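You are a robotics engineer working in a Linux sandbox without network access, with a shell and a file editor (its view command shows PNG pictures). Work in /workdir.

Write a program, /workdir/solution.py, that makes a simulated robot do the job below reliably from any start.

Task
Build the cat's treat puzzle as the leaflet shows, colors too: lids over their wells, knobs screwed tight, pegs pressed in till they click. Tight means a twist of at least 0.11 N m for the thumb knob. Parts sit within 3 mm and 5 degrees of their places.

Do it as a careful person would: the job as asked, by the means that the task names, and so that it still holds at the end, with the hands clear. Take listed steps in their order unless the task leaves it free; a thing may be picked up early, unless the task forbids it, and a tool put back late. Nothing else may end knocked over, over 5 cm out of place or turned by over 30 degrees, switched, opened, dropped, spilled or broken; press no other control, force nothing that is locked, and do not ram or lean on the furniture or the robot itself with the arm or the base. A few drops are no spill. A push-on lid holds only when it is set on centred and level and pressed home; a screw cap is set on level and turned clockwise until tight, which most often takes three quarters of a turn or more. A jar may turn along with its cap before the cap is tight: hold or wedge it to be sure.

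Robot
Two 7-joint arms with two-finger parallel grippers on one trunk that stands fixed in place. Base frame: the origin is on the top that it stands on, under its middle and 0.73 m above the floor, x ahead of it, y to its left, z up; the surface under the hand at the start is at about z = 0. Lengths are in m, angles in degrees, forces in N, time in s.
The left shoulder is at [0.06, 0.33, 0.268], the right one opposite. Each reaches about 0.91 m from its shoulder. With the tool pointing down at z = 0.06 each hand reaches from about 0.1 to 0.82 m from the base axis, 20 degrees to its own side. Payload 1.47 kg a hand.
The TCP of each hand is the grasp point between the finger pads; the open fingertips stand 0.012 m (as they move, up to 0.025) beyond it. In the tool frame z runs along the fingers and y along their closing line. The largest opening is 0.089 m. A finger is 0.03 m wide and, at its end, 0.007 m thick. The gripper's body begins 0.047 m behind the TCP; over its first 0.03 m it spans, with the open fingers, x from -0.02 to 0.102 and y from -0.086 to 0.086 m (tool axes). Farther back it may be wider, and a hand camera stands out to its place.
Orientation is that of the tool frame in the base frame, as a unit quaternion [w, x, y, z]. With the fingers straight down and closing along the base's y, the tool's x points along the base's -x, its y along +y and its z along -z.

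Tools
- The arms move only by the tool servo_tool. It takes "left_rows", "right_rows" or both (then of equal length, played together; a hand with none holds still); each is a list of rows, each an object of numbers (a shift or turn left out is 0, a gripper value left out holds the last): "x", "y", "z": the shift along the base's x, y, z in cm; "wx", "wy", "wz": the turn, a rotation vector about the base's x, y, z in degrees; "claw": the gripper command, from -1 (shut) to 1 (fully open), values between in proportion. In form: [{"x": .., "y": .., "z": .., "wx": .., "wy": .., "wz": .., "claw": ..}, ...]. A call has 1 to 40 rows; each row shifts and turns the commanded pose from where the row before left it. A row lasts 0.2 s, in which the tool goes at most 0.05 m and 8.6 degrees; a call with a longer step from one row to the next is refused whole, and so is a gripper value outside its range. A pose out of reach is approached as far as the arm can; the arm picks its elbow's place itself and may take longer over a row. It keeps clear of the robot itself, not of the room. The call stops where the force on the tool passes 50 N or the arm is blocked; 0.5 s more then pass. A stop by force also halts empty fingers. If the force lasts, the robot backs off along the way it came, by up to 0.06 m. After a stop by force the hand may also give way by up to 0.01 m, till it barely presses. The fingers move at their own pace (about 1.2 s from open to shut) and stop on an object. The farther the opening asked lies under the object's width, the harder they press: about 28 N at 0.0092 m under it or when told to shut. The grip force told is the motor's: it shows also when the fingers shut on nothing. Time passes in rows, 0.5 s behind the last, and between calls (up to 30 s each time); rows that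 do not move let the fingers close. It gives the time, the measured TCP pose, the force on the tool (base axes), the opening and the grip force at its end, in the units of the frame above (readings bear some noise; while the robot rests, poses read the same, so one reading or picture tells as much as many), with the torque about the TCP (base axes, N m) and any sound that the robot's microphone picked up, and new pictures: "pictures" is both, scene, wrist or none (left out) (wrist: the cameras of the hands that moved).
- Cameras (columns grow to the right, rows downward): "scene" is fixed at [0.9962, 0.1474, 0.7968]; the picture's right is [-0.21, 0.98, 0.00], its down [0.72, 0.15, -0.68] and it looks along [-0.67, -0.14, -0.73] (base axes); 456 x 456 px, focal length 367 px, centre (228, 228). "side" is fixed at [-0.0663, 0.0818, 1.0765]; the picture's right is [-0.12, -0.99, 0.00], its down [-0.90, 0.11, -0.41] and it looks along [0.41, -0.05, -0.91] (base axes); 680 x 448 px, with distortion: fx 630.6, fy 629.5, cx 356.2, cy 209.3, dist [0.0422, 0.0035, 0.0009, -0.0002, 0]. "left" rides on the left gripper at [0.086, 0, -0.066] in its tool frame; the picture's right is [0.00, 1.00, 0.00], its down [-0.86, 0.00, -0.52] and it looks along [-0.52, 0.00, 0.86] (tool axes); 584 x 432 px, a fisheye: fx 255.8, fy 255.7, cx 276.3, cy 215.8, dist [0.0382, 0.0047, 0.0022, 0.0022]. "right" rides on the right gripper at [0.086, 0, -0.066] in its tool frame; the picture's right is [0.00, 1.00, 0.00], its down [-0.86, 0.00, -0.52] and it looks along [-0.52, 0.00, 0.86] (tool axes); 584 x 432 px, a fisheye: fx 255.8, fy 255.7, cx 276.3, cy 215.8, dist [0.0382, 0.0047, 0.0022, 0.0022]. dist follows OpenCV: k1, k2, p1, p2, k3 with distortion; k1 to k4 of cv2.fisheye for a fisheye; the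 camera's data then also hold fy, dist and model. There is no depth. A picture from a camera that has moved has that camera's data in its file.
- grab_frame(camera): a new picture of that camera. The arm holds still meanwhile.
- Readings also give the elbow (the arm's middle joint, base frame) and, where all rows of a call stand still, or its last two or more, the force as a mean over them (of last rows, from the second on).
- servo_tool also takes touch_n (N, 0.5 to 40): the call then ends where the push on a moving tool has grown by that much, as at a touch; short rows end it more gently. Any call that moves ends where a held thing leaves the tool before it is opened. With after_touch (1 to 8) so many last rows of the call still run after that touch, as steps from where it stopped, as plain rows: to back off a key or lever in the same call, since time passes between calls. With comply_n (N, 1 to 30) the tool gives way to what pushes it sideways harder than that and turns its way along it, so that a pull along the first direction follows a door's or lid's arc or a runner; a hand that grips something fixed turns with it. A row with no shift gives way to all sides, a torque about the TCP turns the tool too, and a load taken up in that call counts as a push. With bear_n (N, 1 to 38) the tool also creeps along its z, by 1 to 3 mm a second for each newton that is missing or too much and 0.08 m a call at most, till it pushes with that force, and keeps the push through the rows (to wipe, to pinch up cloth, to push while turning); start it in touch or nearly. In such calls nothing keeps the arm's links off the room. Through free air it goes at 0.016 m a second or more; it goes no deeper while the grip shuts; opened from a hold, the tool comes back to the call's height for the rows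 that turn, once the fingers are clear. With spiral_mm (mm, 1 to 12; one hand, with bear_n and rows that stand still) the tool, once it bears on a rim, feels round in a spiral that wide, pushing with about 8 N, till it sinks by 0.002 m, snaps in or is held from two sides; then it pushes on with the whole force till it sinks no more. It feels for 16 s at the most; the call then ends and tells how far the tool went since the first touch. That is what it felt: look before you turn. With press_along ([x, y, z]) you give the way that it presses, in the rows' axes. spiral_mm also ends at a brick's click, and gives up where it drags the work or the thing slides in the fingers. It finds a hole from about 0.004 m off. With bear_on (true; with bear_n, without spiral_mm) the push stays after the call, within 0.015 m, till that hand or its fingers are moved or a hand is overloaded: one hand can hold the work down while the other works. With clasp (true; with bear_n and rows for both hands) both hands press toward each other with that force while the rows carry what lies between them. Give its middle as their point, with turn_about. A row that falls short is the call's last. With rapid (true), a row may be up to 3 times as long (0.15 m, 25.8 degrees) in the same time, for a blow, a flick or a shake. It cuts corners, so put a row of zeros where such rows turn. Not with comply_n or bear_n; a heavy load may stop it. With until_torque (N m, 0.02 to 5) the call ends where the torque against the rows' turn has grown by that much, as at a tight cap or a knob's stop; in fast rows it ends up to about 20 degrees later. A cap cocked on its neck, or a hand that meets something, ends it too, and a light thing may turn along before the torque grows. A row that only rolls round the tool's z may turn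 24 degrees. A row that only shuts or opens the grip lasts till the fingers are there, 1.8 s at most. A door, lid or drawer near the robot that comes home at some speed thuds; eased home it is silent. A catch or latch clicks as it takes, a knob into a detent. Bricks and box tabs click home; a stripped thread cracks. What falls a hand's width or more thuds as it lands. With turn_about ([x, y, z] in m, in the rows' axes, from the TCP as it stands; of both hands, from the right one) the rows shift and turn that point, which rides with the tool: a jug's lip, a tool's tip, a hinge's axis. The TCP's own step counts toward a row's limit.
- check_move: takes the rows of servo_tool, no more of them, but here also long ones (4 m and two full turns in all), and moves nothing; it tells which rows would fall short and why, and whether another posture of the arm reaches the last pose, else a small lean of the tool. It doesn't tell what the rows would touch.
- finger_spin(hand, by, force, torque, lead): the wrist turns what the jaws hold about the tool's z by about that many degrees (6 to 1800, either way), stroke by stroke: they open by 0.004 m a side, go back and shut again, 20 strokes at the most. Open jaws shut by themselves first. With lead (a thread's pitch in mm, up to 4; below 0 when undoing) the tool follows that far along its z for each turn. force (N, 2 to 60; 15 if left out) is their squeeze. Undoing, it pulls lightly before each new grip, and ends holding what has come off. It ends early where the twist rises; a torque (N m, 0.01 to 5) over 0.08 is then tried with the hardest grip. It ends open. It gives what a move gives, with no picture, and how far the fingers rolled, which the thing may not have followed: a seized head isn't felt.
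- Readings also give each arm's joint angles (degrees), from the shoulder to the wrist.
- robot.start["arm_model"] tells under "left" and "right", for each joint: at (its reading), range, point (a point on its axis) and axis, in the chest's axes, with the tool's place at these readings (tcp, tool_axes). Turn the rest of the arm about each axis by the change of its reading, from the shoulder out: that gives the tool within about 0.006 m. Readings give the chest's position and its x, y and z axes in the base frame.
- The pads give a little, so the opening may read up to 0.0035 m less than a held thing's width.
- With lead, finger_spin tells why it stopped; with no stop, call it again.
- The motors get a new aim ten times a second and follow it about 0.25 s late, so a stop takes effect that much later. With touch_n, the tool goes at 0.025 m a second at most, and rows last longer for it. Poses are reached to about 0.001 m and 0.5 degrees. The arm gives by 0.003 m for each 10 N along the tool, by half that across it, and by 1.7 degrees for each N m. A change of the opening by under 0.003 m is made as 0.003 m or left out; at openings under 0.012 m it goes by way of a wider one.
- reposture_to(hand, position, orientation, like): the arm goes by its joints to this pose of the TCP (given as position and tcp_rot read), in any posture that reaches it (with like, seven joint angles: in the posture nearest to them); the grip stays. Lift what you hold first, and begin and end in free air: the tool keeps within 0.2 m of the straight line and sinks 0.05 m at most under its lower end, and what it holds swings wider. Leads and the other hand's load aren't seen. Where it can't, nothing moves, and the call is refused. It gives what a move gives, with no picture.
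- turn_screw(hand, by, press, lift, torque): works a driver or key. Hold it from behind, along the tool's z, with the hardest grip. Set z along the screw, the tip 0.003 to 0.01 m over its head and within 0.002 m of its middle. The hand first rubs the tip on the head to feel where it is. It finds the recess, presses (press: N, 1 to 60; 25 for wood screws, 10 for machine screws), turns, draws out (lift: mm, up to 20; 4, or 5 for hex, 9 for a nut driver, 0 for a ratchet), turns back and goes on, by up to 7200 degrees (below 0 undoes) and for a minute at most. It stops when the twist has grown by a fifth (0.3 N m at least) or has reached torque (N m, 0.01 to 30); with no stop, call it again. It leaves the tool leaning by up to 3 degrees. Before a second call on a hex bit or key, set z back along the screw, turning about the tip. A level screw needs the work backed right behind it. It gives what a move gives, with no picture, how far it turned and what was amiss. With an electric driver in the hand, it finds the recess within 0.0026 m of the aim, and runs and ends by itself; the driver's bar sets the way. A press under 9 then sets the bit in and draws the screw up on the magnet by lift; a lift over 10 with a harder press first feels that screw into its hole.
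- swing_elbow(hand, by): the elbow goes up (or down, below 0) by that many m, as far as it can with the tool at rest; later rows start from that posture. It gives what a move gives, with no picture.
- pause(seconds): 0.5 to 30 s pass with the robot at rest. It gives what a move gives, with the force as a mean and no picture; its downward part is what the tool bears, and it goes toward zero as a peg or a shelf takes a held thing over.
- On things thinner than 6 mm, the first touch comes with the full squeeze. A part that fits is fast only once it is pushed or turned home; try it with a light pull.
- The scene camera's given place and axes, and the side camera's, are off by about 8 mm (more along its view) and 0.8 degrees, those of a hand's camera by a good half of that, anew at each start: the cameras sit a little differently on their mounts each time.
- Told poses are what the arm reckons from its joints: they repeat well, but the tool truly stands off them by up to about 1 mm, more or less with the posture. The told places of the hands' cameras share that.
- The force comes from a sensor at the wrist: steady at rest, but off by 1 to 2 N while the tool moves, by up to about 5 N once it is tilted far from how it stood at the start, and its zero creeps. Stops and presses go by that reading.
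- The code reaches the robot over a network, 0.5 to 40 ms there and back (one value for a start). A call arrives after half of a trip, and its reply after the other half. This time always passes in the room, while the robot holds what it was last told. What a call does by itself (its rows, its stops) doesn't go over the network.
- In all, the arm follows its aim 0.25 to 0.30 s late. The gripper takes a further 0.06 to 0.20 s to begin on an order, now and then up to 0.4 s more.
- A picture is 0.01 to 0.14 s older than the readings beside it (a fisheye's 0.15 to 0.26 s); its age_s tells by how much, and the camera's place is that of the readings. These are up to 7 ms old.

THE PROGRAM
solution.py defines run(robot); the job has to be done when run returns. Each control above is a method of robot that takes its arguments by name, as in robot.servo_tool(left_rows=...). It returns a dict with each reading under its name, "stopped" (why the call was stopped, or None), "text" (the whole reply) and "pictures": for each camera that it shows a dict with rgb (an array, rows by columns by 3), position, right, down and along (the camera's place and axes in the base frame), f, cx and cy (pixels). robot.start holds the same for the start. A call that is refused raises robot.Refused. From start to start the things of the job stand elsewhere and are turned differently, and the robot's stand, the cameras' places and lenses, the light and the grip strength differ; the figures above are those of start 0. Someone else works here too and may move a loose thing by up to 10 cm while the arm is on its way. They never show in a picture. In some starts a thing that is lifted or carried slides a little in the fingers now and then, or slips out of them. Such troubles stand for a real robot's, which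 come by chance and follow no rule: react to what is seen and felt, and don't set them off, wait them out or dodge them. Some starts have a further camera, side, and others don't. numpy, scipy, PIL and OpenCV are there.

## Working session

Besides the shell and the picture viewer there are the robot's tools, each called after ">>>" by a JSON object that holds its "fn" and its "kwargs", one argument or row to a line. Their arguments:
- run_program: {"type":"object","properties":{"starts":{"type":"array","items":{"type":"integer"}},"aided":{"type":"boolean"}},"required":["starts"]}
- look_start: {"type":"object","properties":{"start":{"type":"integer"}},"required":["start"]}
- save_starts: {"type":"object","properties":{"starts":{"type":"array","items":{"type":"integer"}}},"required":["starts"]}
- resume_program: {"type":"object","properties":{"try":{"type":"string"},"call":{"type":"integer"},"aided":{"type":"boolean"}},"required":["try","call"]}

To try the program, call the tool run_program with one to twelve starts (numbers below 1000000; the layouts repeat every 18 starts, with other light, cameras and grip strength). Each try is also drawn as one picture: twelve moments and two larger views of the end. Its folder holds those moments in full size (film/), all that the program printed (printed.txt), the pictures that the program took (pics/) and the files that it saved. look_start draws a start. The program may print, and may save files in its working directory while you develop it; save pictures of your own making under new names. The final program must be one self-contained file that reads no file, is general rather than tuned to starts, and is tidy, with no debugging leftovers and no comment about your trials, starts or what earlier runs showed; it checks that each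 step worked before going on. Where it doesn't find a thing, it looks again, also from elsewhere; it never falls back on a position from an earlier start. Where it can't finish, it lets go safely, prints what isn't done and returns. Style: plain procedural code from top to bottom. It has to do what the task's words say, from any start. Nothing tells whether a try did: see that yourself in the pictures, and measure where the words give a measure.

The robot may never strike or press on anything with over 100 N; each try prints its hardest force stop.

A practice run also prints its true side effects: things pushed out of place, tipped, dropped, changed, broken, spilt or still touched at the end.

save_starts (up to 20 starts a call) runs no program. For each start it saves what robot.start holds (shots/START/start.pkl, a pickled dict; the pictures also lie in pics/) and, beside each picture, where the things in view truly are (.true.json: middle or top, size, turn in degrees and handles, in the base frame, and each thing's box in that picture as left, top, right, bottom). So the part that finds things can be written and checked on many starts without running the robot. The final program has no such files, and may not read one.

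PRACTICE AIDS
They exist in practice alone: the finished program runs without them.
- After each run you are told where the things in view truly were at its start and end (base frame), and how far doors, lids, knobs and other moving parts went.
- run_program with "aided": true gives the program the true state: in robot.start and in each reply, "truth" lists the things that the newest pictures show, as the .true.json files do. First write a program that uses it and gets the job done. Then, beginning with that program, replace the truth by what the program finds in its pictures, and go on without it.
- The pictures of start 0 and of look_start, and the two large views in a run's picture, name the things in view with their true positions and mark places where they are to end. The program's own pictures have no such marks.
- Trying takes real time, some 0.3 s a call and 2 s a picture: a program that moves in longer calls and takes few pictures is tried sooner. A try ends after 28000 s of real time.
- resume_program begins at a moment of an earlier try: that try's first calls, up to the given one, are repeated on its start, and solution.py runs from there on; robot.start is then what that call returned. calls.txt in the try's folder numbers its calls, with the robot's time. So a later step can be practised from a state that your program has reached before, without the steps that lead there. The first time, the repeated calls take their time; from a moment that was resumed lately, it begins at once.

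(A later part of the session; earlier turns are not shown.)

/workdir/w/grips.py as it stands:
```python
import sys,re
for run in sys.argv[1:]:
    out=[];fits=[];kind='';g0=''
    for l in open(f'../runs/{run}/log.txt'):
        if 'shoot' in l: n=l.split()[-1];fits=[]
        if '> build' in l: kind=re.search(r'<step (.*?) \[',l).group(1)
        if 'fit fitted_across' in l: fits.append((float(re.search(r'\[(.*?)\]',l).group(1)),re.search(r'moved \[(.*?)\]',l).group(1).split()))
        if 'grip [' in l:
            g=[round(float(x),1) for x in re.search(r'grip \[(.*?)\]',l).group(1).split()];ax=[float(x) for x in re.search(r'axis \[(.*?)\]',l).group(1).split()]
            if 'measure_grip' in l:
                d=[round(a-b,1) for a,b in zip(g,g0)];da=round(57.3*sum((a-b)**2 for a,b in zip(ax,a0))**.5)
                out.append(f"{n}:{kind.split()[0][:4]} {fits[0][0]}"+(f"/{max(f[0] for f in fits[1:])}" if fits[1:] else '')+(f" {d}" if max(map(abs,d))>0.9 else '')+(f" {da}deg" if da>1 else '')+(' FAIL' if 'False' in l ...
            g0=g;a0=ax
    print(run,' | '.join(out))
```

```bash
cd /workdir/w; for s in 1 2 3 4 5 6 7 8 9 10 11 12; do d=../runs/013_start$s; echo $s $(ls -l --time-style=+%H:%M $d/view0.pkl $d/log.txt 2>/dev/null | awk '{print $6}') $(tail -1 $d/log.txt 2>/dev/null| cut -c1-100); done; cat > ev.sh <<'E'
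#!/bin/bash
# notable events
for r in "$@"; do echo "== $r"; grep -n -E "> build|> put_down|> search|FORGET|DOUBTED|SHORT|False|< pick None|< line_up None|find_base_again|spiral|heard: [^s]|left the tool|passed its limit|blocked|Traceback|Error" ../runs/$r/log.txt | sed -E "s/stops so far: [0-9]+, the hardest at [0-9]+ N( \/ )?//; s/ +/ /g; s/, 'press_along': \[0, 0, -1\]//; s/\* servo_tool//; s/cpu[0-9.]+//" | awk '/> build/{b=$0;next}{if(b)print substr(b,1,60);b="";print "   " substr($0,1,150)}'; done
E
chmod +x ev.sh; ./ev.sh 013_start8
```

```text
1 19:43 18:48 643 1421.2 a.py b.py ba.py base.py cal0.pkl cal_all.pkl data0.pkl data12.pkl data5.pkl dev_collect.py dev_e1.py dev_e2.py dev_e3.py dev_e4.py dev_log.py dev_res.py e1.py ed.py fing.pkl geo.py grips.py kin.py lg.sh lib.py mk.sh mont.py o1 o2 shapefit.py src src_v1 t1.py t10.py t11.py t12.py t13.py t14.py t15.py t2.py t20.py t21.py t22.py t23.py t24.py t25.py t26.py t27.py t28.py t29.py t3.py t30.py t31.py t32.py t33.py t4.py t5.py t6.py t7.py t8.py t9.py v.png v0.png v12.png v2.png v5.png v_cup.png v_drum.png v_knob.png v_lid.png v_post.png vs.pkl reposture_to left {'hand': 'left', 'position': [0.420332, 0.399776, 0.3], 'orientation
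2 19:42 18:48 678 1447.2 < build True cpu3.6
3 18:49 18:48 59 88.6 shoot right 18
4 19:51 18:48 902 1805.1 < build True cpu3.4
5 19:40 18:48 616 1360.7 a.py b.py ba.py base.py cal0.pkl cal_all.pkl data0.pkl data12.pkl data5.pkl dev_collect.py dev_e1.py dev_e2.py dev_e3.py dev_e4.py dev_log.py dev_res.py e1.py ed.py fing.pkl geo.py grips.py kin.py lg.sh lib.py mk.sh mont.py o1 o2 shapefit.py src src_v1 t1.py t10.py t11.py t12.py t13.py t14.py t15.py t2.py t20.py t21.py t22.py t23.py t24.py t25.py t26.py t27.py t28.py t29.py t3.py t30.py t31.py t32.py t33.py t4.py t5.py t6.py t7.py t8.py t9.py v.png v0.png v12.png v2.png v5.png v_cup.png v_drum.png v_knob.png v_lid.png v_post.png vs.pkl reposture_to left {'hand': 'left', 'position': [0.420132, 0.399976, 0.3], 'orientation
6 19:43 18:48 682 1455.9 < build True cpu3.5
7 18:50 18:48 60 88.3 shoot right 18
8 19:50 18:48 834 1815.5 < build False cpu24.8
9 18:50 18:48 59 88.4 shoot right 18
10 19:43 18:48 722 1513.4 travel ODD left [ 64.1 -46. -53.2 123.9 -35.4 88.5 -67.6] [ 4.3488 -22.5166 -12.8265
11 18:50 18:48 59 89.9 shoot right 18
12 19:40 18:48 614 1356.3 a.py b.py ba.py base.py cal0.pkl cal_all.pkl data0.pkl data12.pkl data5.pkl dev_collect.py dev_e1.py dev_e2.py dev_e3.py dev_e4.py dev_log.py dev_res.py e1.py ed.py fing.pkl geo.py grips.py kin.py lg.sh lib.py mk.sh mont.py o1 o2 shapefit.py src src_v1 t1.py t10.py t11.py t12.py t13.py t14.py t15.py t2.py t20.py t21.py t22.py t23.py t24.py t25.py t26.py t27.py t28.py t29.py t3.py t30.py t31.py t32.py t33.py t4.py t5.py t6.py t7.py t8.py t9.py v.png v0.png v12.png v2.png v5.png v_cup.png v_drum.png v_knob.png v_lid.png v_post.png vs.pkl reposture_to left {'hand': 'left', 'position': [0.420232, 0.400076, 0.3], 'orientation
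== 013_start8
   26: 42 66.0 travel SHORT right [[0.405 0.1568 0.1767] tilt20.0 yaw-110.3] [[0.4032 0.1538 0.2506] tilt19.8 yaw-111.6] [ 60.2 55.9 -13. 27.7 5.1 116. -
111: 86 141.1 > build (<step lid teal [ 0.002 -0.015 0. ]>)
   128: 98 162.1 > put_down (right)
187: 128 211.4 > build (<step knob white [0.002 0.122 0.013]
   239: 150 261.1  right {'bear_n': 10, 'spiral_mm': 4} [0.3639 0.1667 0.0844] F [6.9 9.3 4.1] w 0.0281 the right tool went since the first touch: [-0.00
319: 187 634.9 > build (<step cup red [-0.062 0.1 -0.014]>)
   336: 198 662.6 > put_down (left)
   345: 205 674.6 DOUBTED <white drum [0.3862 0.3305 0.0441] tilt0.5 yaw109.8>
   351: 208 680.2 FORGET <white drum [0.3862 0.3305 0.0441] tilt0.5 yaw109.8>
456: 254 754.6 > build (<step cup blue [-0.062 -0.06 -0.014]
   473: 266 781.1 > put_down (left)
532: 294 828.3 > build (<step short peg orange [ 0.072 -0.12
   539: 298 837.7 FORGET <green tall peg [ 0.5541 -0.2292 0.0156] tilt104.4 yaw57.5>
   552: 307 853.9 > put_down (right)
835: 458 1125.5 > build (<step tall peg green [ 0.005 -0.12 
   838: 458 1125.5 < build False  
839: 458 1125.5 > build (<step post brown [ 0.068 0.112 -0.0
   847: 461 1133.7 DOUBTED <white drum [0.45 0.2608 0.038 ] tilt83.1 yaw67.2>
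   906: 487 1177.4 < sits_right False  
   907: 487 1177.4 < set_in False  
   927: 501 1198.2 < pick None  
   935: 504 1202.1 FORGET <brown post [0.4746 0.2787 0.0586] tilt1.0 yaw87.7>
991: 524 1235.0 > build (<step post brown [ 0.068 0.032 -0.0
   998: 527 1239.5 DOUBTED <white drum [0.45 0.2608 0.038 ] tilt83.1 yaw67.2>
   999: 527 1239.5 FORGET <brown post [0.4741 0.4032 0.0196] tilt91.1 yaw-98.3>
   1000: 527 1239.5 DOUBTED <white drum [0.45 0.2608 0.038 ] tilt83.1 yaw67.2>
   1002: 527 1239.5 confirmed False <brown post [0.4741 0.4032 0.0196] tilt91.1 yaw-98.3>
   1003: 527 1239.5 < pick None  
   1004: 527 1239.5 > search ()
   1007: 532 1247.6 FORGET <white drum [0.45 0.2608 0.038 ] tilt83.1 yaw67.2>
   1016: 535 1253.9 DOUBTED <white drum [0.4409 0.2513 0.0305] tilt89.6 yaw20.5>
   1024: 538 1260.2 DOUBTED <white drum [0.4409 0.2513 0.0305] tilt89.6 yaw20.5>
   1025: 538 1260.2 FORGET <brown post [0.4868 0.276 0.0591] tilt0.1 yaw122.0>
   1026: 538 1260.2 DOUBTED <white drum [0.4409 0.2513 0.0305] tilt89.6 yaw20.5>
   1028: 538 1260.2 confirmed False <brown post [0.4868 0.276 0.0591] tilt0.1 yaw122.0>
   1029: 538 1260.2 < pick None  
   1030: 538 1260.2 > search ()
   1033: 543 1272.2 DOUBTED <white drum [0.4409 0.2513 0.0305] tilt89.6 yaw20.5>
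   1036: 546 1277.8 DOUBTED <white drum [0.4409 0.2513 0.0305] tilt89.6 yaw20.5>
   1039: 549 1284.2 DOUBTED <white drum [0.4409 0.2513 0.0305] tilt89.6 yaw20.5>
   1042: 552 1293.0 DOUBTED <white drum [0.4409 0.2513 0.0305] tilt89.6 yaw20.5>
   1045: 555 1300.8 DOUBTED <white drum [0.4409 0.2513 0.0305] tilt89.6 yaw20.5>
   1047: 558 1307.0 DOUBTED <white drum [0.4409 0.2513 0.0305] tilt89.6 yaw20.5>
   1050: 561 1313.1 DOUBTED <white drum [0.4409 0.2513 0.0305] tilt89.6 yaw20.5>
   1052: 564 1319.0 DOUBTED <white drum [0.4409 0.2513 0.0305] tilt89.6 yaw20.5>
   1054: 568 1327.2 DOUBTED <white drum [0.4409 0.2513 0.0305] tilt89.6 yaw20.5>
   1056: 571 1331.8 DOUBTED <white drum [0.4409 0.2513 0.0305] tilt89.6 yaw20.5>
   1058: 574 1337.0 DOUBTED <white drum [0.4409 0.2513 0.0305] tilt89.6 yaw20.5>
   1060: 577 1342.2 DOUBTED <white drum [0.4409 0.2513 0.0305] tilt89.6 yaw20.5>
   1068: 581 1350.6 DOUBTED <white drum [0.4409 0.2513 0.0305] tilt89.6 yaw20.5>
   1075: 584 1355.6 DOUBTED <white drum [0.4409 0.2513 0.0305] tilt89.6 yaw20.5>
   1080: 591 1373.2 < close_on False  
   1081: 591 1373.2 < pick None  
   1082: 591 1373.2 > search ()
   1084: 596 1379.4 FORGET <white drum [0.4409 0.2513 0.0305] tilt89.6 yaw20.5>
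   1103: 609 1404.4 < close_on False  
   1104: 609 1404.4 < pick None  
   1111: 612 1408.3 FORGET <white drum [0.4492 0.248 0.0328] tilt90.1 yaw-128.2>
   1119: 615 1413.3 DOUBTED <white drum [0.4498 0.2484 0.0363] tilt88.9 yaw72.8>
   1124: 619 1421.9 < close_on False  
   1125: 619 1421.9 < pick None  
   1126: 619 1421.9 > search ()
   1128: 624 1428.2 FORGET <white drum [0.4498 0.2484 0.0363] tilt88.9 yaw72.8>
   1147: 636 1447.5 < close_on False  
   1148: 636 1447.5 < pick None  
   1165: 648 1465.5 < close_on False  
   1166: 648 1465.5 < pick None  
   1183: 661 1489.2 < close_on False  
   1184: 661 1489.2 < pick None  
   1185: 661 1489.2 < build False  
1186: 661 1489.2 > build (<step drum white [0.068 0.072 0.02
   1330: 716 1591.1 < sits_right False  
   1331: 716 1591.1 < set_in False  
   1332: 716 1591.1 > search ()
   1334: 722 1603.8 FORGET <white drum [0.4321 0.1192 0.0969] tilt3.1 yaw-75.3>
   1461: 772 1700.3 < sits_right False  
   1462: 772 1700.3 < set_in False  
   1463: 772 1700.3 > search ()
   1465: 777 1707.3 DOUBTED <white drum [0.4315 0.1183 0.0919] tilt3.8 yaw-87.3>
   1467: 780 1711.7 DOUBTED <white drum [0.4315 0.1183 0.0919] tilt3.8 yaw-87.3>
   1469: 783 1716.3 FORGET <white drum [0.4315 0.1183 0.0919] tilt3.8 yaw-87.3>
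   1587: 825 1797.2 < sits_right False  
   1588: 825 1797.2 < set_in False  
   1589: 825 1797.2 > search ()
   1591: 831 1810.6 DOUBTED <white drum [0.4269 0.1203 0.0916] tilt1.0 yaw-109.8>
   1593: 834 1815.5 FORGET <white drum [0.4269 0.1203 0.0916] tilt1.0 yaw-109.8>
   1598: 834 1815.5 < build False  
```

```bash
cd /workdir/w; ./ev.sh 013_start{1,2,4,5,6,10,12} | grep -v "travel SHORT right \[\[0.4\|put_down" | awk '/> build/{b=$0;next}{if(b&&$0!~/^==/)print b;b="";print}' | cut -c1-170; python3 grips.py 013_start{1,2,4,5,6,8,10,12} | tr '|' '\n' | grep -E "\[|deg|FAIL|start" | tr '\n' '|'
```

```text
== 013_start1
55: 62 88.8 > build (<step lid teal [0.002 0.082 0. ]>)
   124: 92 138.1 < sits_right False  
   125: 92 138.1 < set_in False  
732: 388 976.1 > build (<step short peg orange [ 0.04 -0.08 
   819: 438 1064.9  left {} [ 0.3549 -0.0774 0.0961] F [-0.9 0.8 0.7] w 0.0 heard: snap / stopped in row 1 (left hand): the force on the tool passed its 
== 013_start2
500: 268 745.6 > build (<step short peg orange [ 0.072 -0.12
   516: 282 771.3 < close_on False  
   517: 282 771.3 < pick None  
   524: 285 776.1 FORGET <orange short peg [ 0.3586 -0.2774 0.0191] tilt90.0 yaw-31.5>
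   526: 285 776.1 confirmed False <orange short peg [ 0.3586 -0.2774 0.0191] tilt90.0 yaw-31.5>
   527: 285 776.1 < pick None  
   572: 310 827.7  left {} [ 0.408 -0.1503 0.1218] F [-0.1 -0.6 -0.5] w 0.0 stopped in row 6 (left hand): the held thing left the tool; the commanded pos
   573: 310 827.7 travel SHORT left [[ 0.4361 -0.0692 0.1013] tilt0.5 yaw-151.7] [[ 0.408 -0.1503 0.1218] tilt20.0 yaw-126.9] [ 46.9 24.9 2.4 105.2 25. 4
   574: 310 827.7 FORGET <orange short peg [ 0.4047 -0.1587 0.0932] tilt19.8 yaw146.2>
   575: 310 827.7 < line_up None  
   576: 310 827.7 < set_in False  
   577: 310 827.7 > search ()
766: 419 1011.7 > build (<step tall peg green [ 0.072 -0.04 
   858: 484 1123.2 < press_home False  
   871: 492 1133.1 < sits_right False  
   872: 492 1133.1 < set_in False  
   873: 492 1133.1 > search ()
   875: 497 1140.0 FORGET <green tall peg [0.4394 0.0063 0.0557] tilt4.5 yaw-151.4>
== 013_start4
   21: 33 51.7 travel SHORT right [[0.2993 0.1289 0.1743] tilt18.0 yaw-50.1] [[0.3264 0.1027 0.1827] tilt6.2 yaw-33.6] [175.2 -51.1 -92.1 103.9 -53.6 85.
119: 88 141.3 > build (<step lid teal [ 0.002 -0.015 0. ]>)
   135: 100 161.0  right {} [ 0.531 -0.3695 0.0566] F [-0.5 -0.7 -0.3] w 0.026 stopped in row 5 (right hand): the held thing left the tool; the commanded
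   136: 100 161.0 FORGET <teal lid [ 0.5388 -0.3553 0.0382] tilt15.5 yaw47.7>
   137: 100 161.0 < pick None  
   138: 100 161.0 > search ()
864: 499 1149.5 > build (<step tall peg green [ 0.005 -0.12 
   1029: 614 1333.0 < press_home False  
   1038: 619 1338.7 < set_in False  
   1044: 623 1353.2 DOUBTED <green tall peg [ 0.3697 -0.0701 0.0555] tilt0.0 yaw149.7>
   1045: 623 1353.2 confirmed False <green tall peg [ 0.3697 -0.0701 0.0555] tilt0.0 yaw149.7>
   1046: 623 1353.2 < pick None  
   1047: 623 1353.2 > search ()
   1049: 628 1359.8 DOUBTED <green tall peg [ 0.3697 -0.0701 0.0555] tilt0.0 yaw149.7>
   1051: 631 1364.4 DOUBTED <green tall peg [ 0.3697 -0.0701 0.0555] tilt0.0 yaw149.7>
   1053: 634 1368.5 DOUBTED <green tall peg [ 0.3697 -0.0701 0.0555] tilt0.0 yaw149.7>
   1055: 637 1373.1 DOUBTED <green tall peg [ 0.3697 -0.0701 0.0555] tilt0.0 yaw149.7>
   1057: 641 1381.4 DOUBTED <green tall peg [ 0.3697 -0.0701 0.0555] tilt0.0 yaw149.7>
   1059: 644 1385.9 FORGET <green tall peg [ 0.3697 -0.0701 0.0555] tilt0.0 yaw149.7>
   1112: 669 1440.7  right {'bear_n': 10, 'spiral_mm': 4} [ 0.3666 -0.0714 0.1004] F [ 2. -4.1 8.3] w 0.0179 the right tool went since the first touch: [
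   1128: 696 1478.1 < press_home False  
   1141: 704 1488.2 < sits_right False  
   1142: 704 1488.2 < set_in False  
   1148: 707 1493.4 FORGET <green tall peg [ 0.3715 -0.0674 0.0609] tilt0.3 yaw1.7>
   1150: 707 1493.4 confirmed False <green tall peg [ 0.3715 -0.0674 0.0609] tilt0.3 yaw1.7>
   1151: 707 1493.4 < pick None  
   1189: 733 1544.2  right {} [ 0.3707 -0.2618 0.0886] F [-1.5 -2.1 -1.3] w 0.0 stopped in row 21 (right hand): the held thing left the tool; the command
   1190: 733 1544.2 travel SHORT right [[ 0.3718 -0.2848 0.0867] tilt45.0 yaw64.6] [[ 0.3707 -0.2618 0.0886] tilt39.6 yaw98.7] [ -9. -10.8 0.3 159.5 58.9
   1191: 733 1544.2 FORGET <green tall peg [ 0.372 -0.2457 0.0786] tilt51.9 yaw-174.2>
   1192: 733 1544.2 < hand_over False  
   1193: 733 1544.2 > search ()
1345: 812 1669.4 > build (<step post brown [ 0.068 0.032 -0.
   1408: 840 1712.2 < sits_right False  
   1409: 840 1712.2 < set_in False  
== 013_start5
== 013_start6
334: 201 617.2 > build (<step cup red [-0.062 0.1 -0.014]>)
   340: 204 623.0 FORGET <red cup [0.2182 0.0382 0.0279] tilt1.2 yaw14.1>
   342: 204 623.0 confirmed False <red cup [0.2182 0.0382 0.0279] tilt1.2 yaw14.1>
   343: 204 623.0 < pick None  
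401: 230 661.4 > build (<step cup yellow [-0.062 0.02 -0.014
   421: 245 699.6 travel SHORT left [[ 0.2921 -0.1778 0.0761] tilt34.8 yaw145.0] [[ 0.282 -0.1208 0.2357] tilt34.9 yaw145.0] [ 39.9 38.4 27.6 66.7 0.9 10
   423: 246 701.9 travel SHORT left [[ 0.3121 -0.1778 0.0761] tilt34.8 yaw145.0] [[ 0.2816 -0.1215 0.346 ] tilt34.9 yaw144.8] [ 49.8 51.5 27.1 23.6 -0.4 
   425: 247 703.2 travel SHORT left [[ 0.3321 -0.1778 0.0761] tilt34.8 yaw145.0] [[ 0.2821 -0.1218 0.3447] tilt34.9 yaw144.8] [ 49.3 50.8 27.2 25.1 -0.4 
   434: 255 727.8 FORGET <yellow cup [ 0.2712 -0.1137 0.1109] tilt0.1 yaw9.7>
   436: 255 727.8 confirmed False <yellow cup [ 0.2712 -0.1137 0.1109] tilt0.1 yaw9.7>
   437: 255 727.8 < pick None  
   456: 268 754.4 travel SHORT right [[ 0.3754 -0.2518 0.0964] tilt55.1 yaw74.2] [[ 0.3549 -0.2257 0.2071] tilt50.3 yaw31.9] [ 54.1 -115.1 -81.1 171.7 -7
824: 460 1090.5 > build (<step tall peg green [ 0.072 -0.04 
   914: 508 1179.1  left {} [0.4356 0.0113 0.1136] F [ 0.8 -0.3 1.1] w 0.0 heard: snap / stopped in row 1 (left hand): the force on the tool passed its l
1089: 592 1318.2 > build (<step post brown [ 0.068 0.032 -0.
   1143: 613 1354.7  left {'bear_n': 10, 'spiral_mm': 4} [0.431 0.0811 0.1059] F [ 1. -0.5 1.1] w 0.0199 the left tool went since the first touch: [-0.00
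   1160: 623 1367.7 < sits_right False  
   1161: 623 1367.7 < set_in False  
== 013_start10
681: 388 955.5 > build (<step short peg orange [ 0.04 -0.08 
   786: 454 1060.7 < press_home False  
   799: 462 1070.5 < sits_right False  
   800: 462 1070.5 < set_in False  
   801: 462 1070.5 > search ()
   803: 468 1083.7 FORGET <orange short peg [ 0.3513 -0.0812 0.047 ] tilt0.8 yaw148.1>
991: 563 1242.6 > build (<step tall peg green [ 0.005 -0.12 
   1035: 590 1297.5  left {} [ 0.3225 -0.1578 0.1342] F [-0.5 0.3 -0.7] w 0.0 stopped in row 9 (left hand): the held thing left the tool; the commanded p
   1036: 590 1297.5 travel SHORT left [[ 0.3183 -0.12 0.1188] tilt0.4 yaw-165.3] [[ 0.3225 -0.1578 0.1342] tilt10.3 yaw-149.4] [ 36.6 20.6 24.1 110. 1.6 
   1037: 590 1297.5 FORGET <green tall peg [ 0.319 -0.1633 0.0967] tilt10.0 yaw121.5>
   1038: 590 1297.5 < line_up None  
   1039: 590 1297.5 < set_in False  
   1040: 590 1297.5 > search ()
== 013_start12
   28: 45 68.8 travel SHORT right [[ 0.4796 -0.2407 0.1894] tilt20.0 yaw-90.0] [[0.4041 0.157 0.2436] tilt19.9 yaw-110.4] [ 59.8 58.7 -13.7 23.7 6.1 117.
1008: 558 1251.5 > build (<step post brown [ 0.068 0.032 -0.
   1063: 581 1295.5  left {'bear_n': 10, 'spiral_mm': 4} [0.4312 0.0797 0.1082] F [ 1. -0.7 1.3] w 0.02 the left tool went since the first touch: [-0.003
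013_start1 22:lid 0.58/0.57 | 40:knob 0.39/0.53 [-0.7, 0.0, 1.1] 2deg |013_start2 22:lid 0.65/0.66 | 82:tall 0.54/0.62 [0.0, -0.0, 4.2] |013_start4 22:lid 0.57/0.57 |013_start5 22:lid 0.63/0.63 |013_start6 22:lid 0.6/0.57 |013_start8 22:lid 0.62/0.63 | 126:drum 0.29/0.42 [-0.3, 0.8, 4.0] 7deg |013_start10 22:lid 0.53/0.63 | 73:shor 0.35/0.51 [-14.8, 0.5, 8.5] 29deg |013_start12 22:lid 0.61/0.62 |
```

```bash
cd /workdir/w; wc -l src/*; cat src/00_head.py src/05_kinds.py src/10_arm.py
```

```text
  177 src/00_head.py
   90 src/05_kinds.py
  153 src/10_arm.py
  209 src/20_cam.py
  244 src/30_scene.py
  225 src/40_parts.py
  185 src/45_find.py
   54 src/50_leaflet.py
  309 src/60_grasp.py
  229 src/70_build.py
 1875 total
"""Builds the cat's treat puzzle in the order of its leaflet.

The hand cameras are calibrated on the holes of the puzzle base. Each part is then found by its
colour, measured by fitting its shape to two pictures, gripped where the hand is clear, measured
again between the fingers, set in by touch and checked. Pegs lie on their sides, so one hand picks
them up and passes them head first to the other, which presses them in.

Lengths are in m and angles in degrees. A pose is a pair (position, rotation matrix).
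"""
import contextlib
import functools
import itertools

import cv2
import numpy as np
from scipy.optimize import least_squares
from scipy.spatial.transform import Rotation

HANDS = ("left", "right")
OTHER = {"left": "right", "right": "left"}
SIDE = {"left": 1.0, "right": -1.0}
UP = np.array([0.0, 0.0, 1.0])
DOWN = np.diag([-1.0, 1.0, -1.0])
FULL_OPENING = 0.0888
CAMERA_IN_TOOL = np.array([0.086, 0.0, -0.066])
CAMERA_TURN = Rotation.from_euler("ZX", [90, -31.2], degrees=True).as_matrix()
CAMERA_AXIS = CAMERA_TURN[:, 2]

# The puzzle base, about the middle of its top: x away from the robot, y to the left.
BASE_THICKNESS = 0.025
STUD_HEIGHT = 0.024
THREAD_START = 0.020
KNOB_SEAT = 0.013
WELL_DEPTH = 0.014
CLICK_TRAVEL = 0.005
SOCKETS = [(0.068, 0.112), (0.068, 0.032)]
PEG_HOLES = [(0.072, -0.040), (0.072, -0.120), (0.040, -0.080), (0.005, -0.120)]
LID_WELLS = [(0.002, 0.082), (0.002, -0.015)]
STUDS = [(0.002, 0.122), (0.002, 0.025)]
CUP_WELLS = [(-0.062, 0.100), (-0.062, 0.020), (-0.062, -0.060)]
BASE = (np.array([0.100, 0.150]),
        [(xy, 0.0103, "square") for xy in SOCKETS] + [(xy, 0.0062, "round") for xy in PEG_HOLES]
        + [(xy, 0.0158, "round") for xy in LID_WELLS] + [(xy, 0.0216, "round") for xy in CUP_WELLS])

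# The project board and what belongs to it, about the middle of its mat.
MAT_HALF = np.array([0.185, 0.400])
MAT_THICKNESS = 0.009
RACK = (np.array([0.020, 0.0925]), [((0.0, y), 0.0066, "round") for y in (-0.0675, -0.0225, 0.0225, 0.0675)])
RACK_TOP = np.array([0.115, -0.2825, 0.017])
STAND_HALF = np.array([0.020, 0.065])
STAND_TOP = np.array([0.115, 0.265, 0.017])
LEAFLET_FOOT = np.array([0.2, 0.0, -0.008])
LEAFLET_LEAN = 29.6
TALLEST_LOOSE = 0.105
PLAN_MIDDLE = np.array([0.0, -0.10, 0.045])
PLAN_SCALE = 0.348

LEAST_SCORE = 0.3
LEAST_EDGES = 25
LEAST_ROOM = 0.0015
ROUTE_ROOM = 0.018
SHOULDER_ROOM = 0.27
FLOOR_CREDIT = 0.004
STAND_OFF = 0.06
HOVER = 0.012
TOUCH = 4
ARM_GIVE = 0.00025
PUSH_STEP = 0.003
SEATING_FORCE = 10
CLICK_FORCE = 41
KNOB_TORQUE = 0.16
KNOB_LEAD = 0.00125
ATTEMPTS = 8
LEVEL_SLACK = (0.02, 0.02, 0.0004, 0.3, 0.3, 30)

state = {}


# ---------------------------------------------------------------- geometry

def unit(v):
    return v / (np.linalg.norm(v, axis=-1, keepdims=True) + 1e-12)


def turn(*degrees):
    """The rotation matrix of a rotation vector."""
    return cv2.Rodrigues(np.radians(np.array(degrees, float).ravel()))[0]


def turn_between(first, second):
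    """The rotation vector that takes one orientation to another."""
    return np.degrees(Rotation.from_matrix(second @ first.T).as_rotvec())


def heading(v):
    return np.degrees(np.arctan2(v[1], v[0]))


def tilt_of(axis):
    return np.degrees(np.arccos(np.clip(axis[2], -1, 1)))


def wrapped(angle, period=360.0):
    return (angle + period / 2) % period - period / 2


def pointing(yaw, pitch=0.0):
    """Fingers down, turned by yaw; a positive pitch lowers the camera's side of the hand."""
    return turn(0, 0, yaw) @ turn(0, -pitch, 0) @ DOWN


def placed(pose, points):
    return np.asarray(points) @ pose[1].T + pose[0]


def chained(outer, inner):
    return placed(outer, inner[0]), outer[1] @ inner[1]


def inverse(pose):
    return -pose[1].T @ pose[0], pose[1].T


def shifted(pose, by):
    return pose[0] + by, pose[1]


def nudged(pose, change):
    """The pose shifted by change[:3] and turned about its own origin by change[3:] (radians)."""
    return pose[0] + change[:3], cv2.Rodrigues(np.array(change[3:6], float))[0] @ pose[1]


def ring(radius, z=0.0, count=36, centre=(0.0, 0.0)):
    t = np.arange(count) * 2 * np.pi / count
    return np.c_[centre[0] + radius * np.cos(t), centre[1] + radius * np.sin(t), np.full(count, z)]


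def box_points(low, high, spacing):
    """Points on the faces of a box."""
    axes = [np.linspace(min(a, b), max(a, b), 2 + int(abs(b - a) / spacing)) for a, b in zip(low, high)]
    grid = np.stack(np.meshgrid(*axes, indexing="ij"), -1)
    outer = np.ones(grid.shape[:3], bool)
    outer[1:-1, 1:-1, 1:-1] = False
    return grid[outer]


def lathe(*profile):
    """Points of a round body about z, from pairs of radius and height."""
    return np.vstack([ring(radius, z) for radius, z in profile])


def rod(radius, start, end, z):
    """Points of a round bar along x."""
    return lathe((radius, start), (radius, end))[:, [2, 0, 1]] + [0, 0, z]


def fingertip(opening):
    """How far the fingertips stand beyond the TCP."""
    return 0.025 - 0.0547 + np.sqrt(0.0547 ** 2 - ((opening - 0.018) / 2) ** 2)


def hand_boxes(opening):
    """The gripper as boxes (low corner, high corner) in the tool frame; the fingers come first."""
    tip, inner, outer = fingertip(opening), opening / 2, 0.053 + 0.39 * opening
    middle = (inner + 0.02 + outer) / 2
    finger = [((-0.015, inner, tip - 0.045), (0.015, inner + 0.007, tip)),
              ((-0.008, inner + 0.007, tip - 0.045), (0.008, inner + 0.014, tip - 0.011)),
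              ((-0.016, inner + 0.001, tip - 0.065), (0.016, inner + 0.020, tip - 0.037)),
              ((-0.009, inner + 0.020, -0.075), (0.009, middle, tip - 0.048)),
              ((-0.009, middle, -0.080), (0.009, outer, tip - 0.062))]
    boxes = [(np.array(low) * [1, s, 1], np.array(high) * [1, s, 1]) for low, high in finger for s in (1, -1)]
    body = [((-0.027, -0.056, -0.100), (0.027, 0.056, -0.045)), ((-0.040, -0.053, -0.200), (0.040, 0.053, -0.100)),
            ((-0.060, -0.025, -0.122), (-0.030, 0.025, -0.080)), ((0.072, -0.017, -0.100), (0.110, 0.017, -0.050)),
            ((-0.050, -0.050, -0.295), (0.050, 0.050, -0.200))]
    return boxes + [(np.array(low), np.array(high)) for low, high in body]


# ---------------------------------------------------------------- the parts
# A part's frame has its origin under the part and z up as it is built in.
#   colours: one for each part of the kind        area: about what a camera sees of that colour
#   pieces:  convex, each with its colour (None: the part's own)
#   holes:   rims (middle, radius) round a dark inside
#   solids:  (middle, half sizes, round) for tests of clearance and sight
#   rests:   the ways it can lie, the usual one first, each with the yaws to try
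#   turns:   the yaws that leave it the same      alike: turns of it that look nearly the same
#   holds:   grasps from above: (yaws, the point between the fingertips, width, cost)
#   waists:  where along it the fingers of a hand that passes it on may sit

TENON = 0.012
LID_HOLE = 0.040
FORK_FLOOR = 0.085
FORK_DEPTH = 0.015
AXLE_HEIGHT = 0.050
AXLE_RADIUS = 0.004
COLLAR_RADIUS = 0.008
GLOSSY = ("red", "yellow", "wood")
UPRIGHT, ON_SIDE, ON_HEAD = np.eye(3), turn(90, 0, 0), turn(180, 0, 0)
ALL_ROUND, HALF_ROUND = range(0, 360, 15), range(0, 180, 15)


def peg_kind(length, colour, waists):
    head = [(0.002 + 0.007 * np.cos(a), length - 0.007 + 0.007 * np.sin(a)) for a in np.radians([0, 22, 45, 68, 90])]
    return {"colours": [colour] * 2, "area": 0.018 * (length - TENON), "height": length, "width": 0.018,
            "pieces": [(None, lathe((0.009, TENON), *head)),
                       ("wood", lathe((0.005, 0), (0.006, 0.0015), (0.006, TENON)))],
            "holes": [],
            "solids": [((0, 0, (length + TENON) / 2 - 0.001), (0.009, 0.009, (length - TENON) / 2 - 0.001), True),
                       ((0, 0, length / 2), (0.006, 0.006, length / 2), True)],
            "rests": [(ON_SIDE, ALL_ROUND), (UPRIGHT, [0])], "turns": ALL_ROUND, "alike": [],
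            "holds": [(ALL_ROUND, (0, 0, length - 0.020), 0.018, 0)], "waists": waists}


KINDS = {
    "lid": {
        "colours": ["teal"] * 2, "area": 0.0024, "height": 0.012, "width": 0.042,
        "pieces": [(None, np.vstack([ring(radius, z, 48, (x, 0)) for radius, x in ((0.0209, 0), (0.0129, LID_HOLE))
                                     for z in (0, 0.012)]))],
        "holes": [((LID_HOLE, 0, 0.012), 0.0048)],
        "solids": [((share * LID_HOLE, 0, 0.006), (0.021 - share * 0.008,) * 2 + (0.006,), True)
                   for share in np.linspace(0, 1, 4)],
        "rests": [(UPRIGHT, ALL_ROUND)], "turns": [0], "alike": [],
        "holds": [([0, 180], (0.004, 0, 0.002), 0.042, 0), ([0, 180], (-0.008, 0, 0.002), 0.042, 0.3),
                  ([90, 270], (0.016, 0, 0.002), 0.074, 0.2)], "waists": []},
    "knob": {
        "colours": ["white"] * 2, "area": 0.0008, "height": 0.020, "width": 0.028,
        "pieces": [(None, lathe((0.014, 0), (0.014, 0.018), (0.0134, 0.020)))],
        "holes": [],
        "solids": [((0, 0, 0.010), (0.014, 0.014, 0.010), True)],
        "rests": [(UPRIGHT, [0])], "turns": ALL_ROUND, "alike": [],
        "holds": [(ALL_ROUND, (0, 0, 0.005), 0.028, 0)], "waists": []},
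    "cup": {
        "colours": ["red", "yellow", "blue"], "area": 0.0019, "height": 0.038, "width": 0.042,
        "pieces": [(None, lathe((0.0209, 0), (0.0209, 0.036))), (None, lathe((0.0222, 0.0375), (0.0222, 0.0378)))],
        "holes": [((0, 0, 0.0378), 0.0171)],
        "solids": [((0, 0, 0.019), (0.021, 0.021, 0.019), True)],
        "rests": [(UPRIGHT, [0]), (ON_SIDE, ALL_ROUND)], "turns": ALL_ROUND, "alike": [],
        "holds": [(ALL_ROUND, (0, 0, 0.023), 0.042, 0)], "waists": [0.004]},
    "short peg": peg_kind(0.050, "orange", [0.012, 0.008]),
    "tall peg": peg_kind(0.067, "green", [0.028, 0.020, 0.012]),
    "post": {
        "colours": ["brown"] * 2, "area": 0.0015, "height": 0.100, "width": 0.020,
        "pieces": [(None, box_points((-0.01, -0.01, 0), (0.01, 0.01, FORK_FLOOR), 1))]
        + [(None, box_points((-0.01, s * 0.0053, FORK_FLOOR), (0.01, s * 0.01, 0.100), 1)) for s in (1, -1)],
        "holes": [],
        "solids": [((0, 0, FORK_FLOOR / 2), (0.01, 0.01, FORK_FLOOR / 2), False)]
        + [((0, s * 0.0077, 0.0925), (0.01, 0.0023, 0.0075), False) for s in (1, -1)],
        "rests": [(UPRIGHT, HALF_ROUND), (ON_SIDE, ALL_ROUND), (turn(0, 90, 0), ALL_ROUND)],
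        "turns": [0, 180], "alike": [turn(0, 0, 90)],
        "holds": [([0, 90, 180, 270], (0, 0, 0.066), 0.020, 0)], "waists": [0.045, 0.030]},
    "drum": {
        "colours": ["white"], "area": 0.0015, "height": 0.0705, "width": 0.042,
        "pieces": [(None, lathe((0.0208, 0.062), (0.0208, 0.0705))), ("purple", lathe((0.0198, 0), (0.0198, 0.062)))]
        + [("wood", rod(AXLE_RADIUS, s * 0.0286, s * 0.053, AXLE_HEIGHT)) for s in (1, -1)]
        + [("wood", rod(COLLAR_RADIUS, s * 0.020, s * 0.0286, AXLE_HEIGHT)) for s in (1, -1)],
        "holes": [((0, 0, 0.0705), 0.0054)],
        "solids": [((0, 0, 0.031), (0.020, 0.020, 0.031), True), ((0, 0, 0.0662), (0.021, 0.021, 0.0043), True),
                   ((0, 0, AXLE_HEIGHT), (0.053, 0.003, 0.003), False)],
        "rests": [(UPRIGHT, HALF_ROUND), (ON_SIDE, ALL_ROUND)], "turns": [0, 180],
        "alike": [turn(0, 0, yaw) for yaw in range(20, 180, 20)],
        "holds": [([0, 180], (0, 0, 0.046), 0.042, 0), ([20, 160, 200, 340], (0, 0, 0.046), 0.042, 0.2)],
        "waists": [0.022]},
}
for shape in KINDS.values():
    shape["outline"] = np.vstack([points[::1 + len(points) // 40] for _, points in shape["pieces"]])
    shape["middle"] = (shape["outline"].min(0) + shape["outline"].max(0)) / 2


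# ---------------------------------------------------------------- arms

def command(name, **arguments):
    """Calls a control of the robot, and keeps its readings and what it heard."""
    reply = getattr(state["robot"], name)(**arguments)
    if "left_position" in reply:
        state["reading"] = reply
    state["heard"] += "".join(line for line in reply["text"].splitlines() if line.startswith("heard"))
    return reply


def reading(hand, name):
    return np.array(state["reading"][f"{hand}_{name}"], float)


def tool_pose(hand):
    w, x, y, z = reading(hand, "tcp_rot")
    return reading(hand, "position"), Rotation.from_quat([x, y, z, w]).as_matrix()


def opening_of(hand):
    return float(reading(hand, "width"))


def claw_for(opening):
    return float(np.clip(2 * opening / FULL_OPENING - 1, -1, 1))


def arm_at(hand, joints):
    """The tool's pose, and a point and the axis of each joint, for these joint angles."""
    model = state["robot"].start["arm_model"][hand]
    frame, points, axes = state["chest"], [], []
    for point, axis, angle in zip(model["point"], model["axis"], np.asarray(joints) - model["at"]):
        point, axis = np.array(point), unit(np.array(axis))
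        points.append(placed(frame, point))
        axes.append(frame[1] @ axis)
        rotation = turn(axis * angle)
        frame = chained(frame, (point - rotation @ point, rotation))
    return chained(frame, (np.array(model["tcp"]), np.array(model["tool_axes"]).T)), np.array(points), np.array(axes)


def joint_room(hand, joints):
    """How far the tightest joint is from an end of its range, or the wrist from being stretched straight."""
    limits = np.array(state["robot"].start["arm_model"][hand]["range"])
    return float(min((joints - limits[:, 0]).min(), (limits[:, 1] - joints).min(), joints[5] - 8))


def joints_for(hand, pose, seed):
    """Joint angles near the seed that reach the pose, the last one wound into its range, or None."""
    joints = np.array(seed, float)
    for _ in range(40):
        tool, points, axes = arm_at(hand, joints)
        error = np.r_[pose[0] - tool[0], 0.25 * np.radians(turn_between(tool[1], pose[1]))]
        if np.linalg.norm(error) < 5e-4:
            joints[6] = wrapped(joints[6])
            return joints
        jacobian = np.c_[np.cross(axes, tool[0] - points), 0.25 * axes].T
        step = np.degrees(jacobian.T @ np.linalg.solve(jacobian @ jacobian.T + 2e-4 * np.eye(6), error))
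        joints += step * min(1.0, 25.0 / np.abs(step).max())
    return None


def easy_joints(hand, pose):
    """The posture with the elbow up that reaches the pose, or None."""
    shoulder = arm_at(hand, np.zeros(7))[1][0]
    wrist = placed(pose, [0, 0, -0.247])
    bearing = -SIDE[hand] * heading(wrist - shoulder)
    seed = np.array([bearing + 15, -10, -15, 130, 0, 60, 0.0])
    tool, _, axes = arm_at(hand, seed)
    x = tool[1].T @ pose[1][:, 0]
    seed[6] = np.sign(axes[6] @ tool[1][:, 2]) * heading(x)
    return joints_for(hand, pose, seed)


def as_row(shift, rotation):
    return dict(zip(("x", "y", "z", "wx", "wy", "wz"), map(float, np.r_[100 * shift, rotation])))


def rows_through(poses, step=0.03, swing=7.0, ease=True):
    """Rows along straight lines through the poses, slower at both ends of each line."""
    rows = []
    for start, end in zip(poses, poses[1:]):
        shift, rotation = end[0] - start[0], turn_between(start[1], end[1])
        count = int(np.ceil(max(np.linalg.norm(shift) / step, np.linalg.norm(rotation) / swing, 1e-6)))
        shares = np.r_[0.5, np.ones(count - 1), 0.5] if ease and count > 1 else np.ones(count)
        rows += [as_row(shift * share, rotation * share) for share in shares / shares.sum()]
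    return rows


def play(hand, rows, **options):
    """Runs any number of rows; tells why they stopped early, or None."""
    for first in range(0, len(rows), 40):
        stopped = command("servo_tool", **{f"{hand}_rows": rows[first:first + 40]}, **options)["stopped"]
        if stopped:
            return stopped
    return None


def move(hand, *poses, step=0.03, swing=7.0, opening=None, **options):
    rows = rows_through([tool_pose(hand), *poses], step, swing, ease="touch_n" not in options)
    if opening is not None:
        rows[0]["claw"] = claw_for(opening)
    return play(hand, rows, **options)


def settle(hand, pose):
    """Goes to a pose nearby and takes out what the arm misses it by."""
    for _ in range(3):
        if move(hand, pose, step=0.01, swing=4.0) or near(hand, pose, 0.0004, 0.4):
            break


def near(hand, pose, shift=0.004, rotation=2.0):
    here = tool_pose(hand)
    return np.linalg.norm(here[0] - pose[0]) < shift and np.linalg.norm(turn_between(here[1], pose[1])) < rotation


def backed(pose, distance):
    """The pose drawn back along the fingers."""
    return shifted(pose, -distance * pose[1][:, 2])


def set_opening(hand, opening):
    command("servo_tool", **{f"{hand}_rows": [{"claw": claw_for(opening)}]})


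def push(hand, force):
    """Presses straight down in steps, till the force is reached or something has clicked home, and eases off.

    Under such a load the arm gives way outward, so each step leans in, and takes out what is left of that.
    """
    start, rest = tool_pose(hand)[0], reading(hand, "contact_force")
    inward = unit((state["shoulder"][hand] - start) * [1, 1, 0])
    aim, load = start, np.zeros(3)
    while load[2] < (SEATING_FORCE if "snap" in state["heard"] else force) and start[2] - aim[2] < 0.05:
        step = (start - tool_pose(hand)[0] + ARM_GIVE * load) * [1, 1, 0] + PUSH_STEP * (0.4 * inward - UP)
        if play(hand, [as_row(step, np.zeros(3))]):
            return
        aim, load = aim + step, reading(hand, "contact_force") - rest
    play(hand, [as_row((tool_pose(hand)[0] - aim) / 3, np.zeros(3))] * 3)


def winding(hand, start, end, joints):
    """Poses from start to end that turn the hand the way its last joint allows."""
    goal = easy_joints(hand, end)
    if goal is None:
        return [end]
    count = 1 + int(np.abs(goal - joints).max() / 100)
    between = [(start[0] + share * (end[0] - start[0]), arm_at(hand, joints + share * (goal - joints))[0][1])
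               for share in np.arange(1, count) / count]
    return between + [end]
```

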